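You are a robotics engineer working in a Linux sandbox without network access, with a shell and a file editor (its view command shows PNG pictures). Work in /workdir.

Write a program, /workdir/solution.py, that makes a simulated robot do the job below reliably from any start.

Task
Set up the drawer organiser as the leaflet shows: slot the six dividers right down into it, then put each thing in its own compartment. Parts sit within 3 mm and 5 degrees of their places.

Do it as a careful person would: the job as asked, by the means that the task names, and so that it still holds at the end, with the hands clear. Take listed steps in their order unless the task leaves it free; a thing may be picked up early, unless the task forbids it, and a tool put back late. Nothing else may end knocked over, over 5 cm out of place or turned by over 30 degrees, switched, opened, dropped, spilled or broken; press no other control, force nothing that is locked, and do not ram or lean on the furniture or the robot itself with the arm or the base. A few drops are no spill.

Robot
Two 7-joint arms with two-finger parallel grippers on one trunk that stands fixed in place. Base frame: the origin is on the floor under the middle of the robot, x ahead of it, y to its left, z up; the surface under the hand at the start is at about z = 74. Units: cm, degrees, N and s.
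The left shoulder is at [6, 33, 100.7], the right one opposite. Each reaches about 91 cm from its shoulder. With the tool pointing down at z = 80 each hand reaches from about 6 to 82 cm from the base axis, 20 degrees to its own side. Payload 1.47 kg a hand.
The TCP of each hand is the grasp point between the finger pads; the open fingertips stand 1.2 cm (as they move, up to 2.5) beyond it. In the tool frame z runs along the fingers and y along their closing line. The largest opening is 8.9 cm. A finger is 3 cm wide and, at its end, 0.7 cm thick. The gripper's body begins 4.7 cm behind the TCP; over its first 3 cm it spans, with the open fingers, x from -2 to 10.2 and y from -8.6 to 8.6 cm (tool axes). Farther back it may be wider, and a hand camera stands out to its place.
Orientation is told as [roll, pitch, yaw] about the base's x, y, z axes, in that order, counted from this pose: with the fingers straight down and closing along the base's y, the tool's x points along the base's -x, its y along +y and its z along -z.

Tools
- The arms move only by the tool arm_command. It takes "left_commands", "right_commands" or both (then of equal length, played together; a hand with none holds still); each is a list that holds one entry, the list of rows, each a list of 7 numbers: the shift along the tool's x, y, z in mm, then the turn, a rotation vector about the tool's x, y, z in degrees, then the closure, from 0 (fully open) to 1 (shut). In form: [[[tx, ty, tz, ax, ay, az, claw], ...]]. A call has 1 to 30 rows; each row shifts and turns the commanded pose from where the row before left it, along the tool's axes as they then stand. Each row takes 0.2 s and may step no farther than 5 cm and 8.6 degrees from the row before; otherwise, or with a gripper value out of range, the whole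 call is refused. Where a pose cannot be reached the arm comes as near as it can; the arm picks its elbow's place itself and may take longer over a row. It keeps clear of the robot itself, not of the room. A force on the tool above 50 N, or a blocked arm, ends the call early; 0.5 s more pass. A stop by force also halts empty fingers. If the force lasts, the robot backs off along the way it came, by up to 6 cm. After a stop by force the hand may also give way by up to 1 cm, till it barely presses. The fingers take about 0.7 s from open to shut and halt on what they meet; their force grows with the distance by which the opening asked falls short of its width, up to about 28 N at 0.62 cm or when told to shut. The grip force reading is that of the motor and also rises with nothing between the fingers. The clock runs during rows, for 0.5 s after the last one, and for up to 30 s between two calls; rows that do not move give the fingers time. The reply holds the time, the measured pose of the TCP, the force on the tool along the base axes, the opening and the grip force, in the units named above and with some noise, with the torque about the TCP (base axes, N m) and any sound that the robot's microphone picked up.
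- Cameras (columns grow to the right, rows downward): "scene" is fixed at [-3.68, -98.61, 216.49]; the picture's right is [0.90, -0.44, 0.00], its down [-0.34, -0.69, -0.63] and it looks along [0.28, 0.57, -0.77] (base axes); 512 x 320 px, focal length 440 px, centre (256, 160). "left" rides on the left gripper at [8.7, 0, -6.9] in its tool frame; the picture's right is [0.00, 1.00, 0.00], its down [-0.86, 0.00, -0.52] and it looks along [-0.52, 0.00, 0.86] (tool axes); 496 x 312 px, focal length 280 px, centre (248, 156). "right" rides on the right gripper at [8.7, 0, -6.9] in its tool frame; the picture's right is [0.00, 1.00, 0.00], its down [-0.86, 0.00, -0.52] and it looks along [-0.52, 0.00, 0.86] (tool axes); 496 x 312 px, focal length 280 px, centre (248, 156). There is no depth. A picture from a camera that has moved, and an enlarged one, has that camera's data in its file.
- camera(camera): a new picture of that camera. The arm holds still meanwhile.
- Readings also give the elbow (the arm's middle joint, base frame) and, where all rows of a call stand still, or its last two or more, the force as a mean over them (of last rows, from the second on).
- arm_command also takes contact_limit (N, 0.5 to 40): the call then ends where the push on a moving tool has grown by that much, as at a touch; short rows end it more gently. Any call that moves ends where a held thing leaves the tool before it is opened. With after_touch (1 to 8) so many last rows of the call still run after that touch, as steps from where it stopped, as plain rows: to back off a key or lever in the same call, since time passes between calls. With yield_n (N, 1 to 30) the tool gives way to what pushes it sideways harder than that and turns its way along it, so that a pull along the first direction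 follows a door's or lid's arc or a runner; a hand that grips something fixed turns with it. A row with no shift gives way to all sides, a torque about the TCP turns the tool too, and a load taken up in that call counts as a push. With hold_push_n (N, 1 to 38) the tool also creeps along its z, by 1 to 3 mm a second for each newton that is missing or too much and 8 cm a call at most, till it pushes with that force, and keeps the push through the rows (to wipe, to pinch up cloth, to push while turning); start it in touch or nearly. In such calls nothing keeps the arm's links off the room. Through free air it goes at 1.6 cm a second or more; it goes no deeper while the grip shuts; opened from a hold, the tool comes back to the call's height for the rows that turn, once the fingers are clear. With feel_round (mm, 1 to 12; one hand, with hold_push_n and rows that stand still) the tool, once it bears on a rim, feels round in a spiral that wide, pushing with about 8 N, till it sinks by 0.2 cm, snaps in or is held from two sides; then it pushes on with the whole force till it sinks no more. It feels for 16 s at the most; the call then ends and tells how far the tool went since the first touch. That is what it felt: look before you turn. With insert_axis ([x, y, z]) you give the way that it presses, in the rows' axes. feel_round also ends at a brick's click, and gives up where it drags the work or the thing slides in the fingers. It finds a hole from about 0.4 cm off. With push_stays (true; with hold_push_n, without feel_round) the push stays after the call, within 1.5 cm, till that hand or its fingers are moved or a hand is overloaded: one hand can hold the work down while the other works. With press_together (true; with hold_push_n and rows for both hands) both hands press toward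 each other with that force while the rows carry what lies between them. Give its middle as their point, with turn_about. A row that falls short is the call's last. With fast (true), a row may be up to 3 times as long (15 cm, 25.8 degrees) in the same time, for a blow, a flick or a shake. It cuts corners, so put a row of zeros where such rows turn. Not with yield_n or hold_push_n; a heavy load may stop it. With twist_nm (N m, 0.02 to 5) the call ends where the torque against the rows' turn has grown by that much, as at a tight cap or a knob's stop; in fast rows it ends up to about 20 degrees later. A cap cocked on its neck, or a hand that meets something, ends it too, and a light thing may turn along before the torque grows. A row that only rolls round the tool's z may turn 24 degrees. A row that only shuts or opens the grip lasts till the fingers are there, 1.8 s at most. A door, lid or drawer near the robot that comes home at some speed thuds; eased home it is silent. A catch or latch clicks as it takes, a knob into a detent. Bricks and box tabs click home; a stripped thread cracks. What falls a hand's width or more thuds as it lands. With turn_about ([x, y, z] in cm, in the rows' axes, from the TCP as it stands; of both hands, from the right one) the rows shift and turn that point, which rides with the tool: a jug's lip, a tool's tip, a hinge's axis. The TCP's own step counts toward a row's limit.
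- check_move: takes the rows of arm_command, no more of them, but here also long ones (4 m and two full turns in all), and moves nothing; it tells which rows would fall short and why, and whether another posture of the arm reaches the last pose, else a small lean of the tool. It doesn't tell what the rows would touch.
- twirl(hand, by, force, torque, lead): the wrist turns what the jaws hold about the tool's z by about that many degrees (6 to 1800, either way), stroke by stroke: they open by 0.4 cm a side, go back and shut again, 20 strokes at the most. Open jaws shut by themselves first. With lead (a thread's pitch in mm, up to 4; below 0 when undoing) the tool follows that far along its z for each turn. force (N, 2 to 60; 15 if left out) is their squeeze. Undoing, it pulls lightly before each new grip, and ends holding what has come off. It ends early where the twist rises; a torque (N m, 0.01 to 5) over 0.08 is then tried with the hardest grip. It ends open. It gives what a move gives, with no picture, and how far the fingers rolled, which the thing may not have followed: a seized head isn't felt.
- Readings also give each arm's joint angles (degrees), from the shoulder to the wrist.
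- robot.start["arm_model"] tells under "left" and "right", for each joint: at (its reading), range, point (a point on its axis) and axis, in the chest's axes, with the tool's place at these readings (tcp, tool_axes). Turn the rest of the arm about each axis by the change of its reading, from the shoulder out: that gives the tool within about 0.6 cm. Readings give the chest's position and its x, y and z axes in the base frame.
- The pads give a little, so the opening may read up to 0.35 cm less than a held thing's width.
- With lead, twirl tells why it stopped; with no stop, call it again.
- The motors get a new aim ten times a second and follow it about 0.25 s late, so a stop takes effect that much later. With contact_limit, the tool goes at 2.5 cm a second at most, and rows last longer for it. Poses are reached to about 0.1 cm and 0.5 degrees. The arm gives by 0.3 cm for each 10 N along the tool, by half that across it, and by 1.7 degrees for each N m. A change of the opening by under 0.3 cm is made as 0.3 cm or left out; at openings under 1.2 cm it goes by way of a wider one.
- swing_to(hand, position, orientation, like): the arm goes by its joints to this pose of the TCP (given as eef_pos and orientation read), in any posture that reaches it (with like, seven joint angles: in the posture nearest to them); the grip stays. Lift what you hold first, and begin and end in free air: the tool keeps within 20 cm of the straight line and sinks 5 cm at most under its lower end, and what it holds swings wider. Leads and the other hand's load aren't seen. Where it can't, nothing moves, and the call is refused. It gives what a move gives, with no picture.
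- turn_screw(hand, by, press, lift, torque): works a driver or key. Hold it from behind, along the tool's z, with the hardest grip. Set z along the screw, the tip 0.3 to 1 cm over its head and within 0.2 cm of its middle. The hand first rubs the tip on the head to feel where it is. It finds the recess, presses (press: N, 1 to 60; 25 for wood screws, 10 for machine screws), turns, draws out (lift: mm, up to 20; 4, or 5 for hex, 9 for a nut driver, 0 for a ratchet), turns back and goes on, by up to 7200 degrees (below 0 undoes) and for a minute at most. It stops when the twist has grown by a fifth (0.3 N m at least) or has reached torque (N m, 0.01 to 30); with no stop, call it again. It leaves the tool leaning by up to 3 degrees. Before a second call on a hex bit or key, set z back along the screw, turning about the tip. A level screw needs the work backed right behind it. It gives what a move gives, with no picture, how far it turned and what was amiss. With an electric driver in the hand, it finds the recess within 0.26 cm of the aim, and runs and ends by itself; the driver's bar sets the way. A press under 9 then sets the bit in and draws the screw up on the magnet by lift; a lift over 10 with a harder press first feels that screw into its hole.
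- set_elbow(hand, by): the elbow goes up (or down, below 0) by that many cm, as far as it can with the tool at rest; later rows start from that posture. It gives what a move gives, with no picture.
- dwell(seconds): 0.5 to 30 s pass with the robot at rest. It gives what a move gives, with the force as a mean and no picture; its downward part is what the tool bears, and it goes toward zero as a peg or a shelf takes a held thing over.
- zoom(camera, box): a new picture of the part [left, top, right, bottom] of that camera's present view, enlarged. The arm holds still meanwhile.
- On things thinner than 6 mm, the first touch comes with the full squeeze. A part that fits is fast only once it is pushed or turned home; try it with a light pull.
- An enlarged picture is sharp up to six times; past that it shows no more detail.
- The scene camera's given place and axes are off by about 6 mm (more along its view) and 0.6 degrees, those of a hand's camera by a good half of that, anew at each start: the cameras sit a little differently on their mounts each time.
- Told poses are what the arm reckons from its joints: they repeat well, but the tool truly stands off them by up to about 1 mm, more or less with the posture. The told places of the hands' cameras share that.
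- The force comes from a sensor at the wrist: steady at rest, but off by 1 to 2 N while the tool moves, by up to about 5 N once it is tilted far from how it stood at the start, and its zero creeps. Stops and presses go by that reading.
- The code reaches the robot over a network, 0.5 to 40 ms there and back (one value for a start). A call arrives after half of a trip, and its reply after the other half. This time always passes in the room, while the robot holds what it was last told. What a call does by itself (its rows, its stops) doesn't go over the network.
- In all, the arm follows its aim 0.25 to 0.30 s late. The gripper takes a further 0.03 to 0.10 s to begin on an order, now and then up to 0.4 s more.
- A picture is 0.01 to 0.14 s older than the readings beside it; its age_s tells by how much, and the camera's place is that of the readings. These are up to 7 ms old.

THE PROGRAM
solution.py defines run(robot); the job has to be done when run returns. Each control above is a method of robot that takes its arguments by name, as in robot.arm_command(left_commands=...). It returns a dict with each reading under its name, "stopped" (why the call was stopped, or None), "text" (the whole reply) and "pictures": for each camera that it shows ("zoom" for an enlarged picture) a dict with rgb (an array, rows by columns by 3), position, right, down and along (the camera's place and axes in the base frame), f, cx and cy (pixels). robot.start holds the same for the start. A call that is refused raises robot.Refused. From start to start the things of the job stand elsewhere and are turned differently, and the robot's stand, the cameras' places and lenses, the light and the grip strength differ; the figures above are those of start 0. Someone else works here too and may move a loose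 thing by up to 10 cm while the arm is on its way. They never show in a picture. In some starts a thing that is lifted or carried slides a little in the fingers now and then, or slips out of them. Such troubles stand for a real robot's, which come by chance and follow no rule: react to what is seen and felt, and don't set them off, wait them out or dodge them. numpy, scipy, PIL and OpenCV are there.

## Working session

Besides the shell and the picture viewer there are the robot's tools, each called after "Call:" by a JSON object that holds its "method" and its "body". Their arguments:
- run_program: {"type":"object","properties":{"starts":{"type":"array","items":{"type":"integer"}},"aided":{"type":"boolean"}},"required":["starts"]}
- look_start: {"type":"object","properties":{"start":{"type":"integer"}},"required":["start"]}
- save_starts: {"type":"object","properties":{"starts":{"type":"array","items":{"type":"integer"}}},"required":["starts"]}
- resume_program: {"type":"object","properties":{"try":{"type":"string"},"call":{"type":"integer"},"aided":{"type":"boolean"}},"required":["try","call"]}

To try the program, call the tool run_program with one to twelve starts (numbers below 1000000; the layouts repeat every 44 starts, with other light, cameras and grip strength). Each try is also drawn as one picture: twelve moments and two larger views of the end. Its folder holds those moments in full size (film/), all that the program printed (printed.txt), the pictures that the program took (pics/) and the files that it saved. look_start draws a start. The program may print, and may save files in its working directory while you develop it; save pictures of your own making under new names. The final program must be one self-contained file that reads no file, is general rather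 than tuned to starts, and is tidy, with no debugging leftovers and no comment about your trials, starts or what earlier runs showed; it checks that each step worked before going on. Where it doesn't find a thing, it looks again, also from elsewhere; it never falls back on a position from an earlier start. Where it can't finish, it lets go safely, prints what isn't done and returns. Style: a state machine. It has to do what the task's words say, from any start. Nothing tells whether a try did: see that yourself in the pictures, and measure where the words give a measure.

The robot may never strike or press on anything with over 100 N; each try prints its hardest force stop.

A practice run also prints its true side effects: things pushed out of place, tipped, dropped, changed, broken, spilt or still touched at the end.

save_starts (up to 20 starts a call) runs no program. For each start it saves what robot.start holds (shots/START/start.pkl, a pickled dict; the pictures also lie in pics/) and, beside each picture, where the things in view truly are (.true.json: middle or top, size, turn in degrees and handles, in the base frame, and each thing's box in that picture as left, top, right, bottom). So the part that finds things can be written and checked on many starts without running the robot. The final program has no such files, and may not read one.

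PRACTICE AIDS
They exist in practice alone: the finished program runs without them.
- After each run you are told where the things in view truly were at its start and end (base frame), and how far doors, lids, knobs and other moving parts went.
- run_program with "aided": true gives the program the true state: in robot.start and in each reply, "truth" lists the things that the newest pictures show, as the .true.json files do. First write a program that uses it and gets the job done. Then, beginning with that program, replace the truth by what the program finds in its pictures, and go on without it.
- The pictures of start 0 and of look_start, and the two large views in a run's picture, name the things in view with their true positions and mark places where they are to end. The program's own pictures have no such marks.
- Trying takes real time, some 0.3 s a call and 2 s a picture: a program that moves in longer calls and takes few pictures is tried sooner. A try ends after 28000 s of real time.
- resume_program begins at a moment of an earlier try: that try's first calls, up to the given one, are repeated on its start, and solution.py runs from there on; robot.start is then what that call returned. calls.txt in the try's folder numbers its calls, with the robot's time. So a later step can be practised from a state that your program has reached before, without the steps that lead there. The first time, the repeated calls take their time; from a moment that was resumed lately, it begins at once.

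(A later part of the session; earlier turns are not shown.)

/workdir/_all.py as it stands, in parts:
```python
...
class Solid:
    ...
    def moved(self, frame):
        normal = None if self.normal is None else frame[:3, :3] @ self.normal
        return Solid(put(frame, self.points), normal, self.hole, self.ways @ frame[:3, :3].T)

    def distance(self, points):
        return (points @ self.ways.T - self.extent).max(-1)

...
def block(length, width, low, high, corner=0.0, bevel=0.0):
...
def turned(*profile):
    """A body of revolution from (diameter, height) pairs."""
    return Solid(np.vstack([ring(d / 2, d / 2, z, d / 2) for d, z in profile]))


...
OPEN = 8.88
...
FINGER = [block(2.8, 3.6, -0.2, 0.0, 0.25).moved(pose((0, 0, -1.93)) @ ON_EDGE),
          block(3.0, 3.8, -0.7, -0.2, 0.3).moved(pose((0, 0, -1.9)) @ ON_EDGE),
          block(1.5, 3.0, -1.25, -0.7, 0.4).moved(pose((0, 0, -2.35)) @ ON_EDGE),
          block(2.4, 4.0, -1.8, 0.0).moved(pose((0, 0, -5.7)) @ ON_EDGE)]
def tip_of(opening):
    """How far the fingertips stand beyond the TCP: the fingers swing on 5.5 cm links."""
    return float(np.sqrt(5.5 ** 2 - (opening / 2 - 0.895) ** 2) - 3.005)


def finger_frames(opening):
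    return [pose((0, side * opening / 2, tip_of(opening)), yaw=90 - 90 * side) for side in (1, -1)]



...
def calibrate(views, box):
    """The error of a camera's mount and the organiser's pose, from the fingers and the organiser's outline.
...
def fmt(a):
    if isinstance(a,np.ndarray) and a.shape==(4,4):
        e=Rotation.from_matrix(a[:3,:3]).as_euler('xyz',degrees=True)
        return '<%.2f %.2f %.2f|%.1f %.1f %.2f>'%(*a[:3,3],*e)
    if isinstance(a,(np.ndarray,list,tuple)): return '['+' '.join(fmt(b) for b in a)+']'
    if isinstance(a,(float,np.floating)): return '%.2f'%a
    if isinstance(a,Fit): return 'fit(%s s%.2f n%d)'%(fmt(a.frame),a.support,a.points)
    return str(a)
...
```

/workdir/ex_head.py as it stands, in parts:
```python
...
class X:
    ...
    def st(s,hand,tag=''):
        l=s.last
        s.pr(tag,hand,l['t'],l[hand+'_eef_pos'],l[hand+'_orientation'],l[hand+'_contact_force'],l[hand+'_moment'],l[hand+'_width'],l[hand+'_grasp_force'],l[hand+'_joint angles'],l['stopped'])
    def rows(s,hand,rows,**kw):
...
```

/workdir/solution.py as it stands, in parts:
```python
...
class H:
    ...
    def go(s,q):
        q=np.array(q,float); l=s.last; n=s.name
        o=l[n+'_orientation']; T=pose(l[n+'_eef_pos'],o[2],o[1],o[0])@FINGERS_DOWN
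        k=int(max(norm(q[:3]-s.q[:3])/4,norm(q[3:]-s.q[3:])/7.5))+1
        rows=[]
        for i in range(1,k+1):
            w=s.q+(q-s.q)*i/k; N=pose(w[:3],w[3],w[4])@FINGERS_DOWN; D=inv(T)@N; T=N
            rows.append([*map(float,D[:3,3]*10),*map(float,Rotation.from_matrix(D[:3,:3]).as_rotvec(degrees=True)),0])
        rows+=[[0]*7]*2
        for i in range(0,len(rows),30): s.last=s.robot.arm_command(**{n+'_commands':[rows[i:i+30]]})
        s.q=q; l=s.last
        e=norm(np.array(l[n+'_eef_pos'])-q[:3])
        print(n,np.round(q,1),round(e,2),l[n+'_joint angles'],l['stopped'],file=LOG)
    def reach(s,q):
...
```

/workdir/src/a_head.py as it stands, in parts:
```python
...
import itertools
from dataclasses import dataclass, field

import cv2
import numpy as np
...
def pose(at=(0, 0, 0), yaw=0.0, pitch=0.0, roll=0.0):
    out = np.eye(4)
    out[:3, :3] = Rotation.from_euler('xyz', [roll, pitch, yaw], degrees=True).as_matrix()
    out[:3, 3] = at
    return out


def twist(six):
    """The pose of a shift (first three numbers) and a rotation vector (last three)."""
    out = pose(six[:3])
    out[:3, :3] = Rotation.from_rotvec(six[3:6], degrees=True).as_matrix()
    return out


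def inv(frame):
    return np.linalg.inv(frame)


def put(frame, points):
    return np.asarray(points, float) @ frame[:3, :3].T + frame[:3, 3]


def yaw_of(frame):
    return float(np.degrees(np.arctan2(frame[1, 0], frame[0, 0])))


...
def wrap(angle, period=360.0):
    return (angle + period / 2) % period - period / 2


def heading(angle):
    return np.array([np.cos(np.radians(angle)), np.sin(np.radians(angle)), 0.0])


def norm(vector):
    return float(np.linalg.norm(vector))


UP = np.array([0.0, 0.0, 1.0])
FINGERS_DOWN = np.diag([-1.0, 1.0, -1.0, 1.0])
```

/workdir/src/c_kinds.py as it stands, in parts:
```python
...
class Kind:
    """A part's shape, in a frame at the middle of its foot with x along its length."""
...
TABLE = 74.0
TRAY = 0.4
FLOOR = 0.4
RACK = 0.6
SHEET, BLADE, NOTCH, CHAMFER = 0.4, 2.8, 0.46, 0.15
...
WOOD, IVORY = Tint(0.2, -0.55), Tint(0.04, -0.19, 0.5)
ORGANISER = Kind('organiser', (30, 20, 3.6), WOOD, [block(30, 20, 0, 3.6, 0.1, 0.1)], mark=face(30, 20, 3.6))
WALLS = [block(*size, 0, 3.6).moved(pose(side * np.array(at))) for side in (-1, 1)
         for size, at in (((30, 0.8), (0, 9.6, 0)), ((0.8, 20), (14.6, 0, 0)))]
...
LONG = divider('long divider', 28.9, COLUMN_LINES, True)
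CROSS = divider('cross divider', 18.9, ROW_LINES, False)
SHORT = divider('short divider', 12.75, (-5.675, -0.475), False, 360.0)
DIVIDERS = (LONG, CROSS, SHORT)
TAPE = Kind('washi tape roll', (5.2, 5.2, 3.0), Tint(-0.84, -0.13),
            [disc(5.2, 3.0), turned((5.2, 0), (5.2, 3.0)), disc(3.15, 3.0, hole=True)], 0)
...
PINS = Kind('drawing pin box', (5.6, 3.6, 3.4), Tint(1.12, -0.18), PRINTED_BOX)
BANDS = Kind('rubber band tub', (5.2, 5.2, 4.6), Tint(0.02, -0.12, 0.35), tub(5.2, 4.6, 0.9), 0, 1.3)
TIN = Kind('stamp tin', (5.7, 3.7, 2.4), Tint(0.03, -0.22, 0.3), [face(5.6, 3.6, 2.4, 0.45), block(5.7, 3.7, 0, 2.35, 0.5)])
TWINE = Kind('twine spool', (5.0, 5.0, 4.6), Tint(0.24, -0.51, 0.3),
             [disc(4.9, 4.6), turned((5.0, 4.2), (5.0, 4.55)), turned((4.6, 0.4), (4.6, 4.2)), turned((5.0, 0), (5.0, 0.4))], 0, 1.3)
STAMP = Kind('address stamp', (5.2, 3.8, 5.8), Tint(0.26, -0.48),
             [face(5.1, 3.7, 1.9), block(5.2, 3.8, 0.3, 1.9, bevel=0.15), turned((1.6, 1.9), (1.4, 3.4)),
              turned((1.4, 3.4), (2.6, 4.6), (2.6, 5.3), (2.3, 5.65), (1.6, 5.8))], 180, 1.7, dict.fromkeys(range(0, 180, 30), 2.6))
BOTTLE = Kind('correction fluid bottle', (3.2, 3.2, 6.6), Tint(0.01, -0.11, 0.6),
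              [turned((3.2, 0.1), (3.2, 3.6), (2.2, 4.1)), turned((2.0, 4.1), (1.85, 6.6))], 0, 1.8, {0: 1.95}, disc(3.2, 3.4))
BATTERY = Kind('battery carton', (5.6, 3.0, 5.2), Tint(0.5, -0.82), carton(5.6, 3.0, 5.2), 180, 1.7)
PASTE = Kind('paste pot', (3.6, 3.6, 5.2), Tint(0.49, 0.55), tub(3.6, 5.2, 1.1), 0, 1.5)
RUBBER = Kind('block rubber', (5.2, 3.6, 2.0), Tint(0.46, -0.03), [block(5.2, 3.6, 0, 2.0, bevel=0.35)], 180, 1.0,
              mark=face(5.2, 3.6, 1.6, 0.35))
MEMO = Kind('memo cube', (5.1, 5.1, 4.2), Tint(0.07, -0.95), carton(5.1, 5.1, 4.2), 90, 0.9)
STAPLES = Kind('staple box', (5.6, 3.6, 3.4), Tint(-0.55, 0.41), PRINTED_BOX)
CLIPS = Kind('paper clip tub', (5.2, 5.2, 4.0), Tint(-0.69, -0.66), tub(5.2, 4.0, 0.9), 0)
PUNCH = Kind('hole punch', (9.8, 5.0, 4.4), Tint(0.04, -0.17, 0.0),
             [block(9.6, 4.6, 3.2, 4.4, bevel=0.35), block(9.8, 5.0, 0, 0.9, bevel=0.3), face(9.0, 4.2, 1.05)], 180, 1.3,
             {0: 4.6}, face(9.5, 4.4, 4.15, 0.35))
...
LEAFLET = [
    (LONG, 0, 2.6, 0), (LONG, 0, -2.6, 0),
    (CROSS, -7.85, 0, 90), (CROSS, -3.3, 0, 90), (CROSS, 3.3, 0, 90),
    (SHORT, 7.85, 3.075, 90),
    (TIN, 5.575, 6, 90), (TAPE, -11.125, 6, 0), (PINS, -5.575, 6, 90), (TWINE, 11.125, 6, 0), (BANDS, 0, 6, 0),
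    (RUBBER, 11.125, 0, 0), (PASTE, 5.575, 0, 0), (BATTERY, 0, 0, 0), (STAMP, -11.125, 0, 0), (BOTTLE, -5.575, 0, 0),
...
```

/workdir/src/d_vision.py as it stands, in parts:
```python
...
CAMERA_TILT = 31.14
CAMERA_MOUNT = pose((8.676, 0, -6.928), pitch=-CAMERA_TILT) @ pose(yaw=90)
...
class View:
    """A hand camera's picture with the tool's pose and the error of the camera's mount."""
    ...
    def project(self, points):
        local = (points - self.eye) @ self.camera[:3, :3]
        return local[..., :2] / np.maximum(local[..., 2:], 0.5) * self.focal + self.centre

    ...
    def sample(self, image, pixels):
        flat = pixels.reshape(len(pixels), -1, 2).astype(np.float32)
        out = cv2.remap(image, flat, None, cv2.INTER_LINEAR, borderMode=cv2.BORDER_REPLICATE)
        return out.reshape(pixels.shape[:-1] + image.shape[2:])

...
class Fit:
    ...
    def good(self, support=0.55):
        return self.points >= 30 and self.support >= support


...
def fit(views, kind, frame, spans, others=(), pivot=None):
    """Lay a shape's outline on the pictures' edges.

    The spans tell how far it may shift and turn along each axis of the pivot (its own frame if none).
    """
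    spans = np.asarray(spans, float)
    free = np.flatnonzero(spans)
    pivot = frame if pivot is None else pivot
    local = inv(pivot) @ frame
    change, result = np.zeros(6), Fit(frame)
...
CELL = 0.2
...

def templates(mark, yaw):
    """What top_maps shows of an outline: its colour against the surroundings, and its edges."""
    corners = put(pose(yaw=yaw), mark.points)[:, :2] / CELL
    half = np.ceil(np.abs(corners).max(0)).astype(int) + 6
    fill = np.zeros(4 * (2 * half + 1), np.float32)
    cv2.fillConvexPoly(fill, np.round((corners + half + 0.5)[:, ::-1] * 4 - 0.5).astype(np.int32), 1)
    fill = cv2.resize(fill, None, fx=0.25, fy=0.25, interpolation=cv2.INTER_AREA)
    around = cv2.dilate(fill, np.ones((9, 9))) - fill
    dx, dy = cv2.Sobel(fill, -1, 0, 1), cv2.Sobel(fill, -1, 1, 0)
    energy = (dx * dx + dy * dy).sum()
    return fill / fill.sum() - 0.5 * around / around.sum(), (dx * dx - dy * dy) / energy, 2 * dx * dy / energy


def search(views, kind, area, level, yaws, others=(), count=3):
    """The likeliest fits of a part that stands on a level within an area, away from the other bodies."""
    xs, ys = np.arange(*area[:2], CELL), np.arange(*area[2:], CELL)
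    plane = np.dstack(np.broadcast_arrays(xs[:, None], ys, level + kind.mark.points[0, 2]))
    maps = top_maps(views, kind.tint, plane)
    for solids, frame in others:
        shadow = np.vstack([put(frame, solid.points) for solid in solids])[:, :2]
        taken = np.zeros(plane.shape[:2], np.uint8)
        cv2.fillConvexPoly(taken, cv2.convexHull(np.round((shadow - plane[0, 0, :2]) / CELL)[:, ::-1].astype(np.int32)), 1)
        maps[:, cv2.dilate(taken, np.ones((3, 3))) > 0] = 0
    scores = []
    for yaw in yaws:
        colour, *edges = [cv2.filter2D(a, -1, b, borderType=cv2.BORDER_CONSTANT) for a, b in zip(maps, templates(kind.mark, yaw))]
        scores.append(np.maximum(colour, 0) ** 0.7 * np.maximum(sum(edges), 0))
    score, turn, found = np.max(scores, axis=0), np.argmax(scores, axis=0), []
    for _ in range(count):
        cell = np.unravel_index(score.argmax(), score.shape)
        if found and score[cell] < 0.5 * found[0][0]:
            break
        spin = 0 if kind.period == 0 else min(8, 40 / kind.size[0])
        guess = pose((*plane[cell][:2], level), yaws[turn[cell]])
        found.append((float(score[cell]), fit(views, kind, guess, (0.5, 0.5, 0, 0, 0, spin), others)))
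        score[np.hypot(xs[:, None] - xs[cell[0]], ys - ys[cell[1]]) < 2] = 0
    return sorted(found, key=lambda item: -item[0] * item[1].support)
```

```bash
cd /workdir && cat > src/f_arm.py <<'E'


# ---------------------------------------------------------------- the arms

SAFE = TABLE + 12.0
REACH = 63.3


class Trouble(Exception):
    """A step did not go as planned."""


def tool_pose(q):
    """The pose of tool coordinates: x, y, z, yaw (not wrapped), pitch and roll."""
    return pose(q[:3], *q[3:]) @ FINGERS_DOWN


def coordinates(tool, near_yaw):
    roll, pitch, yaw = Rotation.from_matrix((tool @ FINGERS_DOWN)[:3, :3]).as_euler('xyz', degrees=True)
    return np.r_[tool[:3, 3], near_yaw + wrap(yaw - near_yaw), pitch, roll]


def raised(q, by):
    return q + [0, 0, by, 0, 0, 0]


def at_least(q, z):
    return raised(q, max(0.0, z - q[2]))


class Link:
    """The robot's controls, with the newest readings."""

    def __init__(self, robot):
        self.robot, self.readings = robot, dict(robot.start)

    def call(self, control, **arguments):
        try:
            reply = getattr(self.robot, control)(**arguments)
        except self.robot.Refused as refusal:
            raise Trouble(f'{control} was refused: {refusal}')
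        self.readings.update(reply)
        return reply


class Arm:
    """One arm with its gripper and camera. Its bias is what it reckons too much against the other."""

    def __init__(self, link, name):
        self.link, self.name, self.side = link, name, 1 if name == 'left' else -1
        self.shoulder = np.add(link.readings['chest position'], link.readings['arm_model'][name]['point'][0])
        self.bias, self.mount_error, self.claw = np.zeros(3), np.zeros(6), 0.0
        self.rest = np.array([32, 46 * self.side, 104, 90 * self.side, 0, 0], float)
        self.aim = coordinates(self.tool(), self.middle_yaw(self.read('eef_pos')) + self.side * self.read('joint angles')[6])

    def read(self, what):
        return np.array(self.link.readings[f'{self.name}_{what}'], float)

    def tool(self):
        return pose(self.read('eef_pos') - self.bias, *self.read('orientation')[::-1]) @ FINGERS_DOWN

    def where(self):
        return coordinates(self.tool(), self.aim[3])

    def opening(self):
        return float(self.read('width'))

    def middle_yaw(self, point):
        """The tool's yaw at a point with the last joint in the middle of its range."""
        return np.degrees(np.arctan2(point[1] - self.shoulder[1], point[0] - self.shoulder[0])) + 180 * self.side

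    def yaws(self, point, yaw, period=360):
        """All yaws that the wrist allows at a point and that differ from the given one by whole periods."""
        middle = self.middle_yaw(point) - 10 * self.side
        first = middle - 150 + (yaw - middle + 150) % period
        return np.arange(first, middle + 150, period)

    def reaches(self, q):
        """Whether the wrist, which circles the tool's axis, comes within the arm's length of the shoulder."""
        along_tool = put(inv(tool_pose(q)), self.shoulder) + [0, 0, 24.7]
        return np.hypot(along_tool[2], norm(along_tool[:2]) - 7.6) < REACH

    def move(self, *stops, step=3.5, limit=None):
        """Go straight from stop to stop, easing in and out. False if the call ended early, as at a touch."""
        if norm(self.where()[:3] - self.aim[:3]) > 0.6 or norm(self.where()[3:] - self.aim[3:]) > 3:
            self.aim = self.where()
        path = [self.aim]
        for stop in stops:
            start, way = path[-1], stop - path[-1]
            span = max(norm(way[:3]) / step, norm(way[3:]) / min(7.5, 5 * step))
            if span > 1e-3:
                count = int(np.ceil(span)) + 2 * (span > 1)
                shares = np.cumsum([min(k + 1, count - k, 3) for k in range(count)])
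                path += [start + way * share / shares[-1] for share in shares]
        path += [path[-1]] * 2
        steps = [inv(tool_pose(a)) @ tool_pose(b) for a, b in zip(path, path[1:])]
        rows = [[*(10 * s[:3, 3]), *Rotation.from_matrix(s[:3, :3]).as_rotvec(degrees=True), self.claw] for s in steps]
        options = {} if limit is None else {'contact_limit': limit}
        for first in range(0, len(rows), 30):
            chunk = np.round(rows[first:first + 30], 5).tolist()
            stopped = self.link.call('arm_command', **{f'{self.name}_commands': [chunk]}, **options)['stopped']
            self.aim = path[min(first + 30, len(rows))]
            if stopped:
                self.aim = self.where()
                note(self.name, 'STOPPED', stopped, self.aim, 'F', self.read('contact_force'), 'M', self.read('moment'))  #dbg
                return False
        return True

    def go(self, *stops, **options):
        if not self.move(*stops, **options):
            raise Trouble(f'the {self.name} hand was stopped on its way')

    def travel(self, target, height=SAFE, step=3.5):
        """Go up to a safe height, across and on to the target."""
        self.go(at_least(self.aim, height), at_least(target, height), target, step=step)
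        note(self.name, 'at', self.where(), self.read('joint angles').astype(int), 'elbow', self.read('elbow').astype(int))  #dbg
        if norm(self.where()[:3] - target[:3]) > 0.5 or norm(self.where()[3:] - target[3:]) > 2.5:
            raise Trouble(f'the {self.name} hand did not get to its place')

    def settle(self, target, shift=0.06, turn=0.5, tries=4):
        """Nudge the hand till its readings are the target's: the joints stick on small steps."""
        for _ in range(tries):
            error = target - self.where()
            note('   settle', error)  #dbg
            if norm(error[:2]) <= shift and abs(error[2]) <= 0.1 and abs(error[3]) <= turn and norm(error[4:]) <= 2 * turn:
                return
            self.go(self.aim + error)

    def grip(self, opening):
        self.claw = float(np.clip(1 - opening / OPEN, 0, 1))
        self.link.call('arm_command', **{f'{self.name}_commands': [[[0, 0, 0, 0, 0, 0, self.claw]] * 3]})

    def lift_elbow(self):
        """The elbow sinks outward over many moves; bring it back over the arm."""
        if self.read('elbow')[2] < self.shoulder[2] + 18:
            before = self.read('elbow'), self.read('joint angles').astype(int)  #dbg
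            self.link.call('set_elbow', hand=self.name, by=20)
            note(self.name, 'ELBOW', before, self.read('elbow'), self.read('joint angles').astype(int), self.where() - self.aim)  #dbg

    def park(self):
        if norm(self.aim - self.rest) > 2:
            self.travel(self.rest)

    def look(self, around=None):
        """A picture; with points, an enlarged one that just holds them."""
        if around is None:
            picture = self.link.call('camera', camera=self.name)['pictures'][self.name]
        else:
            whole = self.link.robot.start['pictures'][self.name]
            size = np.array(whole['rgb'].shape[1::-1])
            local = put(inv(self.tool() @ twist(self.mount_error) @ CAMERA_MOUNT), around)
            pixels = (local[:, :2] / local[:, 2:] * whole['f'] + size / 2).clip(0, size)
            half = size / 2 * np.clip((np.ptp(pixels, axis=0) / size).max() * 1.1, 1 / 3, 1)
            middle = ((pixels.min(0) + pixels.max(0)) / 2).clip(half, size - half)
            box = np.r_[middle - half, middle + half].tolist()
            picture = self.link.call('zoom', camera=self.name, box=box)['pictures']['zoom']
        return View(picture, self.read('eef_pos') - self.bias, self.opening(), self.mount_error)

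    def stand(self, eye, yaw, slant):
        """Bring the camera to a point, or as near as the arm gets, looking along a heading and slanted from plumb."""
        q = np.r_[eye, yaw, CAMERA_TILT - slant, 0]
        q[:3] -= tool_pose(q)[:3, :3] @ CAMERA_MOUNT[:3, 3]
        for _ in range(60):
            if not self.reaches(q):
                q[:3] += (self.shoulder - q[:3]) / norm(self.shoulder - q[:3])
        self.travel(q)

    def look_from(self, eye, yaw, slant):
        self.stand(eye, yaw, slant)
        return self.look()
E
cat > src/g_plan.py <<'E'


# ---------------------------------------------------------------- planning a grip

def lattice(xs, ys, zs, pitch):
    """Points on the underside and the flanks of a box in the tool's frame."""
    axes = [np.linspace(a, b, int(abs(b - a) / step) + 2) for (a, b), step in zip((xs, ys, zs), (pitch, pitch, 2 * pitch))]
    points = np.array(list(itertools.product(*axes)))
    return points[np.isin(points[:, 0], xs) | np.isin(points[:, 1], ys) | (points[:, 2] == zs[0])]


FINGER_POINTS = np.vstack([lattice((-1.5, 1.5), (0, 0.7), (0, -3.7), 0.38), lattice((-0.75, 0.75), (0.7, 1.25), (-0.85, -3.7), 0.38),
                           lattice((-1.2, 1.2), (0, 1.8), (-3.7, -6), 0.7)])
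BODY_POINTS = np.vstack([lattice((-2, 2), (-8.6, 8.6), (-4.7, -5), 1.5), lattice((2, 11.5), (-2.5, 2.5), (-4.7, -8), 1.5)])
BODY = [block(4.4, 15, -14, -4.2), block(9.5, 5, -12, -4.7).moved(pose((6.5, 0, 0))), turned((10, -40), (10, -10))]


def hand_bodies(tool, opening):
    return [(BODY, tool), *[(FINGER, tool @ frame) for frame in finger_frames(opening)]]


def clearance(q, openings, bodies, most=1.0):
    """The least distance between the hand, at any of the openings, and the bodies."""
    hand = [put(frame, FINGER_POINTS) for opening in openings for frame in finger_frames(opening)]
    points = put(tool_pose(q), np.vstack([BODY_POINTS, *hand]))
    points = points[points[:, 2] < TABLE + 9]
    for solids, frame in bodies:
        local = put(inv(frame), points)
        for solid in solids:
            near = local[((local > solid.points.min(0) - most) & (local < solid.points.max(0) + most)).all(1)]
            if solid.normal is None and len(near):
                most = min(most, solid.distance(near).min())
    return most


def grasp(kind, frame, yaw, pitch, width):
    """The tool coordinates of a grip on a part's top. The short divider is taken beside its middle notch."""
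    q = np.r_[put(frame, (1.9 * (kind is SHORT), 0, kind.size[2] - kind.depth)), yaw, pitch, 0]
    q[:3] -= tool_pose(q)[:3, 2] * tip_of(width)
    return q


def bring(kind, held, goal, q):
    """The tool coordinates that stand a part upright on its goal, from its pose with the tool at q."""
    level = twist(np.r_[0, 0, 0, np.degrees(np.cross(held[:3, 2], UP))])
    turn = wrap(yaw_of(goal) - yaw_of(level @ held), kind.period) if kind.period else 0
    middle = (0, 0, kind.size[2] / 2)
    return coordinates(pose(put(goal, middle), turn) @ level @ pose(-put(held, middle)) @ tool_pose(q), q[3])


def release_height(q, width, bodies):
    """How far above q the fingers have the room to let go."""
    for height in np.arange(0.1, 2.6, 0.1):
        if clearance(raised(q, height), (width, width + 0.6), bodies, 0.25) >= 0.2:
            return height
    return np.inf


@dataclass
class Plan:
    cost: float
    arm: Arm
    goal: np.ndarray       # in the organiser
    width: float
    opening: float
    pick: np.ndarray
    place: np.ndarray


def plan_grip(arms, kind, frame, box, goal, bodies, pitches):
    """The best hand and grip to take a part from where it stands to a goal in the organiser, or None."""
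    plans = []
    for pitch, arm, (turn, width) in itertools.product(pitches, arms, kind.grips.items()):
        if plans and abs(pitch) * 0.05 > min(plan.cost for plan in plans):
            break

        def options(stand):
            yaws = arm.yaws(stand[:3, 3], turn + yaw_of(stand), 180 if kind in DIVIDERS else kind.period or 15)
            grips = [grasp(kind, stand, yaw, pitch, width) for yaw in yaws]
            return [q for q in grips if arm.reaches(q) and arm.reaches(at_least(q, SAFE + 3))]

        picks, places = options(frame), options(box @ goal)
        if not picks or not places:
            continue
        opening = min(width + 1.8, OPEN)
        room = [max(clearance(q, (width, opening), bodies), clearance(q, (width, opening - 1), bodies) - 0.2) for q in picks]
        falls = [release_height(q, width, bodies) for q in places]
        for (pick, free), (place, fall) in itertools.product(zip(picks, room), zip(places, falls)):
            same_end = kind.period < 360 or abs(wrap(place[3] - yaw_of(box @ goal) - pick[3] + yaw_of(frame))) < 90
            if free > -0.1 and fall < np.inf and same_end:
                strain = sum(abs(q[3] - arm.middle_yaw(q)) for q in (pick, place)) + abs(place[3] - pick[3])
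                cost = fall + 0.05 * abs(pitch) + 2 * (1 - free) ** 2 + 0.25 * width + 0.001 * strain
                narrow = clearance(pick, (opening,), bodies) < free
                plans.append(Plan(cost - 0.25 * min(kind.grips.values()), arm, goal, width, opening - narrow, pick, place))
    return min(plans, key=lambda plan: plan.cost, default=None)
E
cat > src/h_job.py <<'E'


# ---------------------------------------------------------------- the job

BAY = pose((8.85, -6, FLOOR), 90)
ATTEMPTS = 6
PITCHES = (0, 6, -6, 12, -12, 18, -18, 24, -24)

# Where the left camera stands, from the middle of the organiser's rim, with its heading and slant.
CALIBRATION_VIEWS = [((2, 0, 24), 180, 11), ((0, 9, 20), 270, 28), ((0, -9, 20), 90, 28), ((0, 0, 32), 90, 5), ((-7, 0, 22), 25, 25)]
RACK_VIEWS = [((4, 22, 30), 90, 6), ((9, 28, 32), 180, 10)]
LEFT_VIEWS = [((21, 6, 28), 180, 8), ((14, 10, 28), 90, 10)]
# The same for the right camera.
RIGHT_VIEWS = [((21, -10, 28), -180, 8), ((10, -31, 29), -180, 12), ((5, -26, 29), -90, 12), ((-4, -31, 29), -40, 15)]


class State(Enum):
    SURVEY = auto()
    CHOOSE = auto()
    FIND = auto()
    PLAN = auto()
    PICK = auto()
    SLOT = auto()
    PLACE = auto()
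    CHECK = auto()
    RECOVER = auto()
    INSPECT = auto()
    FINISH = auto()
    DONE = auto()


@dataclass(eq=False)
class Part:
    kind: Kind
    goal: np.ndarray            # in the organiser
    frame: np.ndarray = None    # where it was last seen, if that is known
    placed: bool = False
    attempts: int = 0


class Job:
    def __init__(self, robot):
        link = Link(robot)
        self.left, self.right = self.arms = Arm(link, 'left'), Arm(link, 'right')
        self.parts = [Part(kind, pose((u, v, FLOOR), turn)) for kind, u, v, turn in LEAFLET]
        self.box = self.part = self.plan = self.held = None
        self.things_seen = False

    def run(self):
        state = State.SURVEY
        while state is not State.DONE:
            try:
                note('==', state.name, self.part and self.part.kind.name, self.left.link.readings['t'])  #dbg
                state = getattr(self, state.name.lower())()
            except Trouble as trouble:
                print(f'{state.name.lower()}: {trouble}')
                note('TROUBLE', trouble)  #dbg
                state = State.FINISH if state in (State.SURVEY, State.RECOVER) else State.DONE if state is State.FINISH else State.RECOVER

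    # ------------------------------------------------------------ what is where

    def bodies(self, *but):
        parts = [(part.kind.solids, part.frame) for part in self.parts if part.frame is not None and part not in but]
        return [(WALLS, self.box), *parts]

    def rim(self):
        return put(self.box, (0, 0, ORGANISER.size[2]))

    def other(self, arm):
        return self.right if arm is self.left else self.left

    def tour(self, arm, stands, middle):
        self.other(arm).park()
        arm.grip(OPEN)
        return [arm.look_from(middle + eye, yaw, slant) for eye, yaw, slant in stands]

    def move_box(self, box):
        """Take a new pose of the organiser; what is in it goes along."""
        for part in self.parts:
            if part.frame is not None and (np.abs(put(inv(self.box), part.frame[:3, 3])[:2]) < (15, 10)).all():
                part.frame = box @ inv(self.box) @ part.frame
        self.box = box

    def search_box(self):
        for eye in ((52, 8, 120), (44, 0, 125), (58, 18, 120)):
            views = self.tour(self.left, [(eye, 180, 5)], np.zeros(3))
            score, found = search(views, ORGANISER, (20, 85, -40, 50), TABLE, np.arange(-120, -59, 2))[0]
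            note('box', score, found)  #dbg
            if score > 0.3 and found.good(0.4):
                return found.frame
        raise Trouble('the organiser is not to be seen')

    def search_parts(self, views, parts, area, mask):
        """Look for each of the parts in the views; the plainest ones first, so that they rule out their places."""
        for part in parts:
            part.frame = None
        for part in sorted(parts, key=lambda part: SEARCH_ORDER.index(part.kind)):
            kind = part.kind
            level, yaws = (RACK, np.arange(-10, 11)) if kind in DIVIDERS else (TRAY, np.arange(0, kind.period or 1, 10))
            score, found = search(views, kind, area, TABLE + level, yaws, mask + self.bodies()[1:])[0]
            note('search', kind.name, score, found)  #dbg
            if score * found.support > 0.12:
                part.frame = found.frame

    # ------------------------------------------------------------ the states

    def survey(self):
        """Find the organiser, and with it learn how each camera sits on its hand."""
        self.left.park()
        self.box = self.search_box()
        boxes = []
        for arm in self.arms[::-1]:
            stands = [((x, y * arm.side, z), yaw * arm.side, slant) for (x, y, z), yaw, slant in CALIBRATION_VIEWS]
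            arm.mount_error, found = calibrate(self.tour(arm, stands, self.rim()), self.box)
            note(arm.name, found)  #dbg
            if not found.good(0.7):
                raise Trouble('the organiser does not show clearly')
            self.box = found.frame
            boxes.append(found.frame)
        middle = (boxes[0][:3, 3] + boxes[1][:3, 3]) / 2
        self.box = pose((*middle[:2], TABLE), (yaw_of(boxes[0]) + yaw_of(boxes[1])) / 2)
        for arm, box in zip(self.arms[::-1], boxes):
            arm.bias = box[:3, 3] - self.box[:3, 3]
            arm.aim = raised(arm.aim, 0) - np.r_[arm.bias, 0, 0, 0]
        return State.CHOOSE

    def choose(self):
        """Take the leaflet's next part. Without all the dividers there are no compartments to fill."""
        for part in self.parts:
            if not part.placed and part.attempts < ATTEMPTS:
                self.part = part
                return State.FIND
            if not part.placed and part.kind in DIVIDERS:
                return State.FINISH
        return State.INSPECT

    def find(self):
        part, (x, y, _) = self.part, self.rim()
        if part.frame is None:
            loose = [other for other in self.parts if not other.placed and (other.kind in DIVIDERS) == (part.kind in DIVIDERS)]
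            if part.kind in DIVIDERS:
                views = self.tour(self.left, RACK_VIEWS, self.rim())
                self.search_parts(views, loose, (x - 22, x + 32, y + 13, y + 48), [(ORGANISER.solids, self.box)])
            else:
                views = self.tour(self.left, LEFT_VIEWS, self.rim()) + self.tour(self.right, RIGHT_VIEWS, self.rim())
                self.search_parts(views, loose, (x - 22, x + 32, y - 56, y + 28), [(ORGANISER.solids, self.box)])
        if part.frame is None:
            raise Trouble(f'the {part.kind.name} is not to be seen')
        if part.kind is SHORT:
            self.find_notched_end(part)
        return State.PLAN

    def find_notched_end(self, part):
        """The short divider's middle notch lies a little toward its notched end."""
        self.right.park()
        self.left.stand(put(part.frame, (0, 0, 19)) + (0, 14, 0), 270, 38)
        view = self.left.look(put(part.frame, SHORT.solids[0].points))
        found = fit([view], SHORT, part.frame, (0.4, 0.3, 0, 0, 0, 1), self.bodies(part))
        side = np.sign(put(inv(found.frame), view.eye)[1]) * SHEET / 2
        spots = put(found.frame, [(x, side, 0.8) for x in (-0.475, 0.475, -1.6, 1.6)])
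        colours = view.sample(cv2.blur(view.lab, (3, 3)), view.project(spots))
        notched, plain = np.linalg.norm(colours[:2] - colours[2:].mean(0), axis=1)
        note('notch', notched, plain, found)  #dbg
        part.frame = found.frame @ pose(yaw=0 if notched > plain else 180)

    def plan_(self):
        """Choose a hand and a grip. What no hand can take all the way changes hands in the double compartment."""
        part, bodies = self.part, self.bodies(self.part)
        if part.kind in DIVIDERS:
            self.plan = plan_grip([self.left], part.kind, part.frame, self.box, part.goal, [], PITCHES)
        else:
            self.plan = plan_grip(self.arms, part.kind, part.frame, self.box, part.goal, bodies, PITCHES[:5])
            if self.plan is None and part.kind is not PUNCH:
                self.plan = plan_grip(self.arms, part.kind, part.frame, self.box, BAY, bodies, PITCHES)
        if self.plan is None:
            raise Trouble(f'there is no way to grip the {part.kind.name}')
        note('plan', self.plan.arm.name, 'BAY' * (self.plan.goal is BAY), self.plan.cost, self.plan.width, self.plan.opening, self.plan.pick, self.plan.place)  #dbg
        return State.PICK

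    def pick(self):
        part, plan = self.part, self.plan
        kind, arm, others = part.kind, plan.arm, self.bodies(part)
        spin = 0 if kind.period == 0 else min(10, 25 / kind.size[0])
        if kind in DIVIDERS:
            self.take_watch(kind)
        else:
            self.other(arm).park()
        arm.lift_elbow()
        arm.grip(plan.opening)
        arm.travel(at_least(plan.pick, SAFE))
        views = [arm.look()]
        found = fit(views, kind, part.frame, (1.0, 1.0, 0, 0, 0, spin), others)
        note('above', found, (found.frame - part.frame)[:3, 3], truth(kind, found.frame))  #dbg
        if not found.good(0.5):
            part.frame = None
            raise Trouble(f'the {kind.name} is not where it was')
        shift, turn = norm((found.frame - part.frame)[:3, 3]), wrap(yaw_of(found.frame) - yaw_of(part.frame))
        part.frame = found.frame
        if shift > 0.4 or abs(turn) > 5:
            part.attempts += 0.3
            return State.CHOOSE
        target = grasp(kind, part.frame, plan.pick[3] + turn, plan.pick[4], plan.width)
        arm.go(at_least(target, SAFE), raised(target, kind.depth + 2.5))
        arm.go(target, step=0.5, limit=6)
        arm.settle(target)
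        views.append(arm.look())
        found = fit(views[1:], kind, part.frame, (0.6, 0.6, 0, 0, 0, spin / 2), others)
        note('around', found, (found.frame - part.frame)[:3, 3], 'both', fit(views, kind, part.frame, (0.4, 0.4, 0.5, 0, 0, spin / 2), others))  #dbg
        if kind not in DIVIDERS and (not found.good(0.45) or norm((found.frame - part.frame)[:3, 3]) > 0.5):
            raise Trouble(f'the {kind.name} is not between the fingers')
        arm.grip(plan.width - 1.0)
        note('gripped', arm.opening(), plan.width, arm.read('grasp_force'), arm.read('contact_force'))  #dbg
        if not plan.width - (0.2 if kind in DIVIDERS else 0.55) < arm.opening() < plan.width + 0.3:
            raise Trouble(f'the fingers did not close on the {kind.name}')
        self.held = inv(arm.tool()) @ part.frame
        self.held[1, 3] = 0
        arm.go(raised(arm.aim, 1.5), step=0.5)
        note('lifted', arm.opening(), arm.read('contact_force'), arm.read('moment'))  #dbg
        return State.SLOT if kind in DIVIDERS else State.PLACE

    def carry(self, place):
        """Take what the hand holds over everything else, to above its place."""
        arm = self.plan.arm
        arm.travel(raised(place, 7.6), place[2] + 7.6, step=2.5)

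    def take_watch(self, kind):
        """The right camera watches the left hand from the side."""
        yaw = 62 if kind is LONG else 80
        eye = self.rim() - 31 * heading(yaw) + 21 * UP
        if norm(put(tool_pose(self.right.aim), CAMERA_MOUNT[:3, 3]) - eye) > 2:
            self.right.stand(eye, yaw - 360, 55)

    def watch(self):
        """See from the side where the organiser stands and how the divider lies in the fingers."""
        arm, kind = self.left, self.part.kind
        view = self.right.look(put(self.box, block(31, 21, 0, 8).points))
        view.covers += hand_bodies(arm.tool(), arm.opening())
        box = fit([view], ORGANISER, self.box, (0.8, 0.8, 0, 0, 0, 2), [(kind.solids, arm.tool() @ self.held)])
        found = fit([view], kind, arm.tool() @ self.held, (0.8, 0, 0.6, 0, 4, 0), pivot=arm.tool())
        note('watch box', box, inv(self.box) @ box.frame, 'held', self.held, '->', inv(arm.tool()) @ found.frame, found.support, found.points)  #dbg
        note('   6dof', inv(arm.tool()) @ fit([view], kind, found.frame, (0.2, 0.2, 0.2, 0.5, 0.5, 0.5), pivot=arm.tool()).frame)  #dbg
        own = arm.look()  #dbg
        note('   own box', inv(self.box) @ fit([own], ORGANISER, self.box, (0.5, 0.5, 0, 0, 0, 1), [(kind.solids, found.frame)]).frame, 'own held', inv(own.tool) @ fit([own], kind, found.frame, (0, 0.2, 0, 0, 0, 1), pivot=own.tool).frame)  #dbg
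        if not found.good(0.5):
            raise Trouble(f'the {kind.name} is not to be seen in the fingers')
        self.held = inv(arm.tool()) @ found.frame

    def slot(self):
        part, arm = self.part, self.left
        part.frame = None
        self.carry(self.plan.place)
        arm.go(raised(self.plan.place, 4.4))
        for offset in [(0, 0, 0), (0, 0.13, 0), (0, -0.13, 0), (0.13, 0, 0), (-0.13, 0, 0)]:
            self.watch()
            seat = bring(part.kind, arm.tool() @ self.held, self.box @ part.goal @ pose(offset), arm.where())
            arm.go(raised(seat, 3.7), step=0.5)
            arm.settle(raised(seat, 3.7), 0.03, 0.12, 6)
            for height in (3.2, 2.8, 2.4, 2.0, 1.4, 1.0, 0.6, 0.3, 0.1, 0, -0.1, -0.2):
                free = arm.move(arm.aim + [0, 0, seat[2] + height - arm.aim[2], 0, 0, 0], step=0.2, limit=12)
                note('   down', height, arm.where() - seat, 'F', arm.read('contact_force'), 'M', arm.read('moment'))  #dbg
                if not free:
                    break
            if arm.where()[2] < seat[2] + 0.25:
                break
            arm.go(raised(arm.aim, seat[2] + 4.4 - arm.aim[2]), step=0.5)
        else:
            raise Trouble(f'the {part.kind.name} does not go into its slots')
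        self.let_go(1.6)
        part.frame = self.box @ part.goal
        return State.CHECK

    def let_go(self, opening):
        arm = self.plan.arm
        arm.grip(opening)
        self.held = None
        arm.go(raised(arm.aim, 2.0), step=1.0)
        arm.go(at_least(arm.aim, SAFE + 1))

    def see_in_hand(self, reach):
        """Look how the thing lies in the fingers and where the compartments are."""
        arm, kind = self.plan.arm, self.part.kind
        view = arm.look()
        others = self.bodies(self.part)
        spin = 12 if kind is STAMP else 0
        found = fit([view], kind, view.tool @ self.held, np.multiply((0.8, 0.1, 0.8, 2, 12, spin), reach), others, view.tool @ pose((0, 0, 1.8)))
        grid = fit([view], GRID, self.box, (0.5, 0.5, 0, 0, 0, 1.5), [(kind.solids, found.frame), *others[7:]])
        note('in hand', self.held, '->', inv(view.tool) @ found.frame, found.support, found.points, truth(kind, found.frame), 'grid', inv(self.box) @ grid.frame, grid.support, grid.points)  #dbg
        if not found.good(0.4):
            raise Trouble(f'the {kind.name} is not to be seen in the fingers')
        self.held = inv(view.tool) @ found.frame
        place = bring(kind, found.frame, self.box @ self.plan.goal, coordinates(view.tool, arm.aim[3]))
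        height = release_height(place, self.plan.width, others)
        if height == np.inf:
            raise Trouble(f'there is no room to set the {kind.name} down')
        note('   release', height)  #dbg
        return raised(place, height)

    def place(self):
        part, plan, arm = self.part, self.plan, self.plan.arm
        part.frame = None
        self.carry(plan.place)
        target = self.see_in_hand(1.0)
        arm.go(raised(target, 7.0), raised(target, 5.5), step=1.5)
        arm.go(raised(target, 0.3), step=0.4, limit=5)
        target = self.see_in_hand(0.5)
        arm.go(arm.aim + target - arm.where(), step=0.2, limit=5)
        arm.settle(target)
        self.let_go(plan.width + 0.6)
        part.frame = self.box @ plan.goal
        return State.CHECK

    def check(self):
        part, plan = self.part, self.plan
        kind, goal = part.kind, self.box @ plan.goal
        if kind in DIVIDERS:
            view = self.right.look(put(self.box, block(31, 21, 0, 8).points))
            view.covers += hand_bodies(self.left.tool(), self.left.opening())
            found = fit([view], kind, goal, (0, 0, 0.6, 0, 2, 0), self.bodies(part))
            note('seated', inv(goal) @ found.frame, found.support, found.points, truth(kind, goal))  #dbg
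            part.placed = True
            return State.CHOOSE
        plan.arm.grip(OPEN)
        view = plan.arm.look()
        spin = 0 if kind.period == 0 else min(10, 40 / kind.size[0])
        found = fit([view], kind, goal, (0.8, 0.8, 0, 0, 0, spin), self.bodies(part))
        off = inv(goal) @ found.frame
        note('checked', off, found.support, found.points, truth(kind, goal))  #dbg
        part.frame = found.frame
        part.placed = plan.goal is not BAY
        return State.CHOOSE

    def recover(self):
        for arm in self.arms:
            if self.held is not None and arm is self.plan.arm:
                raise Trouble('still holding')
            arm.grip(min(arm.opening() + 1.0, OPEN))
            arm.go(at_least(arm.where(), SAFE))
        self.part.attempts += 1
        return State.CHOOSE

    def inspect(self):
        views = self.tour(self.right, [((2, -6, 24), -180, 8), ((2, 6, 24), -180, 8), ((0, -4, 26), -270, 10)], self.rim())
        for part in self.parts:
            goal = self.box @ part.goal
            spin = 0 if part.kind.period == 0 else min(10, 20 / part.kind.size[0])
            found = fit(views, part.kind, goal, (0.6, 0.6, 0, 0, 0, spin), self.bodies(part))
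            note('final', part.kind.name, inv(goal) @ found.frame, found.support, truth(part.kind, goal))  #dbg
        return State.FINISH

    def finish(self):
        for arm in self.arms:
            arm.park()
        missing = [part.kind.name for part in self.parts if not part.placed]
        print('Not done: ' + ', '.join(missing) if missing else 'All parts are in their places.')
        return State.DONE


def run(robot):
    Job(robot).run()
E
python - <<'E'
import re
s=open('/workdir/src/h_job.py').read()
s=s.replace("def plan_(self)","def decide(self)").replace("State.PLAN","State.DECIDE").replace("    PLAN = auto()","    DECIDE = auto()")
open('/workdir/src/h_job.py','w').write(s)
s=open('/workdir/src/a_head.py').read()
s=s.replace("from dataclasses import dataclass, field\n","from dataclasses import dataclass, field\nfrom enum import Enum, auto\n")
open('/workdir/src/a_head.py','w').write(s)
s=open('/workdir/src/c_kinds.py').read()
s+='''SEARCH_ORDER = [CROSS, LONG, SHORT, MEMO, STAPLES, PINS, CLIPS, PASTE, TAPE, BATTERY, RUBBER, TWINE, STAMP, BOTTLE, BANDS, TIN, PUNCH]
GRID = Kind('grid', ORGANISER.size, IVORY, [kind.mark.moved(pose((u, v, FLOOR), turn)) for kind, u, v, turn in LEAFLET[:6]])
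'''
open('/workdir/src/c_kinds.py','w').write(s)
s=open('/workdir/src/d_vision.py').read()
a=s.index('def templates('); b=s.index('def search(')
s=s[:a]+'''def templates(mark, yaw):
    """What top_maps shows of an outline: its colour against the surroundings, and its edges.

    For a thin strip, edges that run on past its ends count against it.
    """
    half_size = mark.points.max(0)
    longer = mark.points * [1 + 3 * (half_size[1] < 0.5) / half_size[0], 1, 1]
    half = np.ceil(np.abs(put(pose(yaw=yaw), longer)).max(0)[:2] / CELL).astype(int) + 6
    drawn = []
    for points in (mark.points, longer):
        fill = np.zeros(4 * (2 * half + 1), np.float32)
        corners = put(pose(yaw=yaw), points)[:, :2] / CELL + half
        cv2.fillConvexPoly(fill, np.round((corners + 0.5)[:, ::-1] * 4 - 0.5).astype(np.int32), 1)
        fill = cv2.resize(fill, None, fx=0.25, fy=0.25, interpolation=cv2.INTER_AREA)
        dx, dy = cv2.Sobel(fill, -1, 0, 1), cv2.Sobel(fill, -1, 1, 0)
        drawn.append(np.array([fill, dx * dx - dy * dy, 2 * dx * dy, dx * dx + dy * dy]))
    own, beyond = drawn[0], drawn[1] - drawn[0]
    around = cv2.dilate(own[0], np.ones((9, 9))) - own[0]
    return own[0] / own[0].sum() - 0.5 * around / around.sum(), *(own[1:3] - 1.5 * beyond[1:3]) / own[3].sum()


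'''+s[b:]
open('/workdir/src/d_vision.py','w').write(s)
E
cat > dev_tail.py <<'E'


import sys, pickle, traceback
LOG=sys.stdout
REC=dict(views=[],fits=[],calls=[]); TRUTH=[]; DEPTH=[0]
def fmt(a):
    if isinstance(a,np.ndarray) and a.shape==(4,4):
        e=Rotation.from_matrix(a[:3,:3]).as_euler('xyz',degrees=True)
        return '<%.2f %.2f %.2f|%.1f %.1f %.2f>'%(*a[:3,3],*e)
    if isinstance(a,np.ndarray) and a.ndim==0: return '%.2f'%a
    if isinstance(a,(np.ndarray,list,tuple)): return '['+' '.join(fmt(b) for b in a)+']'
    if isinstance(a,(float,np.floating)): return '%.2f'%a
    if isinstance(a,Fit): return 'fit(%s s%.2f n%d)'%(fmt(a.frame),a.support,a.points)
    return str(a)
def note(*a): print('c%d f%d'%(len(REC['calls']),len(REC['fits'])-1),*map(fmt,a),file=LOG,flush=True)
def truth(kind,frame):
    c=put(frame,(0,0,kind.size[2]/2)); ts=[t for t in TRUTH if t['name']==kind.name]
    if not ts: return ''
    t=min(ts,key=lambda t:norm(c-t['centre'])); y=t['yaw']+(90 if t['size'][1]>t['size'][0] else 0)
    return 'TRUE-%s yaw %.0f tilt %s'%(fmt(np.array(t['centre'])-c),wrap(y-yaw_of(frame),min(kind.period,180)) if kind.period else 0,t['tilt'])
class Recorder:
    def __init__(s,robot): s.r=robot; s.start=robot.start; s.Refused=robot.Refused
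    def __getattr__(s,name):
        def call(**k):
            r=getattr(s.r,name)(**k)
            REC['calls'].append((name,k,{a:b for a,b in r.items() if a not in('pictures','arm_model')}))
            if r.get('pictures') and 'truth' in r: TRUTH[:]=r['truth']
            return r
        return call
_run=run
def run(robot):
    global LOG,fit,search
    LOG=open('log.txt','w'); f0,s0=fit,search
    names={id(v):n for n,v in globals().items() if isinstance(v,Kind)}
    sol={id(v.solids):n+'.solids' for n,v in globals().items() if isinstance(v,Kind)}; sol.update({id(WALLS):'WALLS',id(FINGER):'FINGER',id(BODY):'BODY'})
    pb=lambda bs:[(sol[id(s)],f) for s,f in bs if id(s) in sol]
    def pv(v):
        if not hasattr(v,'no'):
            v.no=len(REC['views']); REC['views'].append(dict(png=cv2.imencode('.png',np.round(v.rgb*255).astype(np.uint8))[1],f=v.focal,centre=v.centre,tool=v.tool,opening=v.opening,call=len(REC['calls']),truth=list(TRUTH)))
        return v.no,v.camera,pb(v.covers)
    def rfit(views,kind,frame,spans,others=(),pivot=None):
        r=f0(views,kind,frame,spans,others,pivot)
        if id(kind) in names and not DEPTH[0]: REC['fits'].append(('fit',[pv(v) for v in views],names[id(kind)],frame,spans,pb(others),pivot,r.frame,r.support))
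        return r
    def rsearch(views,kind,area,level,yaws,others=(),count=3):
        DEPTH[0]+=1
        try: r=s0(views,kind,area,level,yaws,others,count)
        finally: DEPTH[0]-=1
        REC['fits'].append(('search',[pv(v) for v in views],names.get(id(kind)),area,(level,yaws),pb(others),None,r[0][1].frame,r[0][1].support))
        return r
    fit,search=rfit,rsearch
    try: DEV_RUN(Recorder(robot))
    except Exception: note('CRASH',traceback.format_exc()); print('CRASH')
    finally: pickle.dump(REC,open('rec.pkl','wb'))
DEV_RUN=_run
E
cat > build.py <<'E'
import glob,sys
src=''.join(open(f).read() for f in sorted(glob.glob('/workdir/src/*.py')))
if 'final' in sys.argv: out=''.join(l for l in src.splitlines(True) if '#dbg' not in l)
else: out=src+open('/workdir/dev_tail.py').read()+''.join(open(f).read() for f in sys.argv[1:])
open('/workdir/solution.py','w').write(out); compile(out,'solution.py','exec'); print(len(out.splitlines()),'lines')
E
cat > t10.py <<'E'
from lib import *
C=pickle.load(open('cal008.pkl','rb')); F=pickle.load(open('found008.pkl','rb'))
class Rb:
    Refused=ValueError
    start=pickle.load(open('shots/0/start.pkl','rb'))
for f in sorted(glob.glob('runs/008_*/rec.pkl')):
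    j=Job(Rb); j.box=C[f,'left'][1]; j.box[2,3]=74; o=[]; t=time.time()
    for p in j.parts:
        if p.kind in DIVIDERS: p.frame=j.box@p.goal
        else: p.frame=F[f,p.kind.name]
    S.note=lambda *a:None
    for p in j.parts[6:]:
        j.part=p
        while True:
            try: j.decide()
            except Trouble: o.append(p.kind.name[:6]+' NONE'); break
            pl=j.plan; b=j.bodies(p)
            o.append('%s:%s%s p%.0f w%.1f+%.1f c%.1f h%.1f y%.0f>%.0f'%(p.kind.name[:7],pl.arm.name[0],'BAY'*(pl.goal is BAY),pl.pick[4],pl.width,pl.opening-pl.width,clearance(pl.pick,(pl.opening,),b),release_height(pl.place,pl.width,b),pl.pick[3],pl.place[3]))
            p.frame=j.box@pl.goal
            if pl.goal is not BAY or len(o)>30: break
    if f[14:16] in ('8/','12','6/'): print(f[9:16],round(time.time()-t),' | '.join(o))
    else: print(f[9:16],round(time.time()-t),[a for a in o if 'NONE' in a or 'BAY' in a or ' p0 ' not in a])
E
python t10.py
```

```text
start0/ 31 []
start12 29 stamp t:rBAY p18 w5.7+0.8 c0.4 h2.3 y-181>-83 | stamp t:r p0 w3.7+1.8 c1.0 h1.4 y-173>-173 | washi t:r p0 w5.2+1.8 c1.0 h1.2 y-180>-173 | drawing:l p6 w3.6+1.8 c1.0 h0.6 y184>187 | twine s:r p0 w5.0+1.8 c1.0 h0.2 y-135>-158 | rubber :r p0 w5.2+1.8 c1.0 h0.2 y-165>-158 | block r:r p0 w3.6+1.8 c1.0 h2.1 y-210>-263 | paste p:l p12 w3.6+1.8 c1.0 h0.1 y150>142 | battery:r p0 w3.0+1.8 c1.0 h0.1 y-152>-83 | address:r p0 w2.6+1.8 c1.0 h0.1 y-165>-173 | correct:r p6 w1.9+1.8 c1.0 h0.1 y-150>-143 | staple :r p0 w3.6+1.8 c1.0 h0.4 y-192>-173 | paper c:r p0 w5.2+1.8 c1.0 h0.2 y-195>-113 | memo cu:r p0 w5.1+1.8 c1.0 h0.2 y-181>-173 | hole pu:r p0 w4.6+1.8 c1.0 h0.3 y-185>-83
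start13 28 ['washi t:rBAY p0 w5.2+1.8 c1.0 h0.1 y-165>-169', 'address:l p12 w2.6+1.8 c1.0 h0.1 y156>146', 'correct:l p12 w1.9+1.8 c1.0 h0.1 y165>161', 'staple :l p12 w3.6+1.8 c1.0 h0.8 y183>176', 'memo cu:l p6 w5.1+1.8 c1.0 h0.3 y182>176']
start2/ 22 ['stamp t:lBAY p18 w5.7+1.8 c0.1 h2.3 y163>90', 'washi t:r p6 w5.2+1.8 c1.0 h1.1 y-165>-135', 'paste p:l p6 w3.6+1.8 c1.0 h0.1 y150>150', 'correct:r p12 w1.9+1.8 c1.0 h0.1 y-150>-150', 'staple :r p6 w3.6+1.8 c1.0 h0.6 y-177>-180']
start3/ 14 ['stamp t:l p6 w3.7+1.8 c1.0 h1.6 y176>183', 'washi t:r p12 w5.2+1.8 c1.0 h1.2 y-165>-147', 'paste p:l p6 w3.6+1.8 c1.0 h0.1 y165>153', 'correct:l p12 w1.9+1.8 c1.0 h0.1 y150>153', 'staple :r p6 w3.6+1.8 c1.0 h0.6 y-177>-177']
start6/ 30 stamp t:l p0 w3.7+0.8 c1.0 h1.4 y176>177 | washi t:l p6 w5.2+1.8 c1.0 h1.1 y150>222 | drawing:l p0 w3.6+1.8 c1.0 h0.5 y184>177 | twine s:r p0 w5.0+1.8 c1.0 h0.2 y-135>-138 | rubber :r p0 w5.2+1.8 c1.0 h0.2 y-150>-138 | block r:r p0 w3.6+1.8 c1.0 h2.1 y-113>-93 | paste p:l p0 w3.6+1.8 c1.0 h0.1 y165>162 | battery:r p0 w3.0+1.8 c1.0 h0.1 y-100>-93 | address:l p6 w2.6+1.8 c1.0 h0.1 y142>117 | correct:l p0 w1.9+1.8 c1.0 h0.1 y165>162 | staple :l p0 w3.6+1.8 c1.0 h0.4 y183>177 | paper c:l p0 w5.2+1.8 c1.0 h0.2 y120>117 | memo cu:l p0 w5.1+1.8 c1.0 h0.2 y191>177 | hole pu:r p0 w4.6+1.8 c1.0 h0.3 y-178>-93
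start8/ 30 stamp t:l p0 w3.7+0.8 c0.8 h1.4 y168>179 | washi t:rBAY p0 w5.2+1.8 c1.0 h0.1 y-150>-166 | washi t:l p0 w5.2+0.8 c1.0 h1.2 y179>179 | drawing:l p0 w3.6+1.8 c1.0 h0.5 y184>179 | twine s:r p0 w5.0+1.8 c1.0 h0.2 y-150>-151 | rubber :l p0 w5.2+1.8 c0.9 h0.2 y165>164 | block r:r p0 w3.6+1.8 c1.0 h2.1 y-115>-91 | paste p:l p0 w3.6+1.8 c1.0 h0.1 y165>164 | battery:r p0 w3.0+1.8 c1.0 h0.1 y-102>-91 | address:rBAY p0 w2.6+1.8 c1.0 h0.1 y-190>-121 | address:l p0 w2.6+1.8 c1.0 h0.1 y89>179 | correct:l p6 w1.9+1.8 c1.0 h0.1 y165>164 | staple :r p12 w3.6+1.8 c1.0 h0.8 y-176>-181 | paper c:r p0 w5.2+1.8 c1.0 h0.2 y-165>-121 | memo cu:l p12 w5.1+1.8 c1.0 h0.5 y155>179 | hole pu:r p0 w4.6+1.8 c1.0 h0.3 y-179>-91
```

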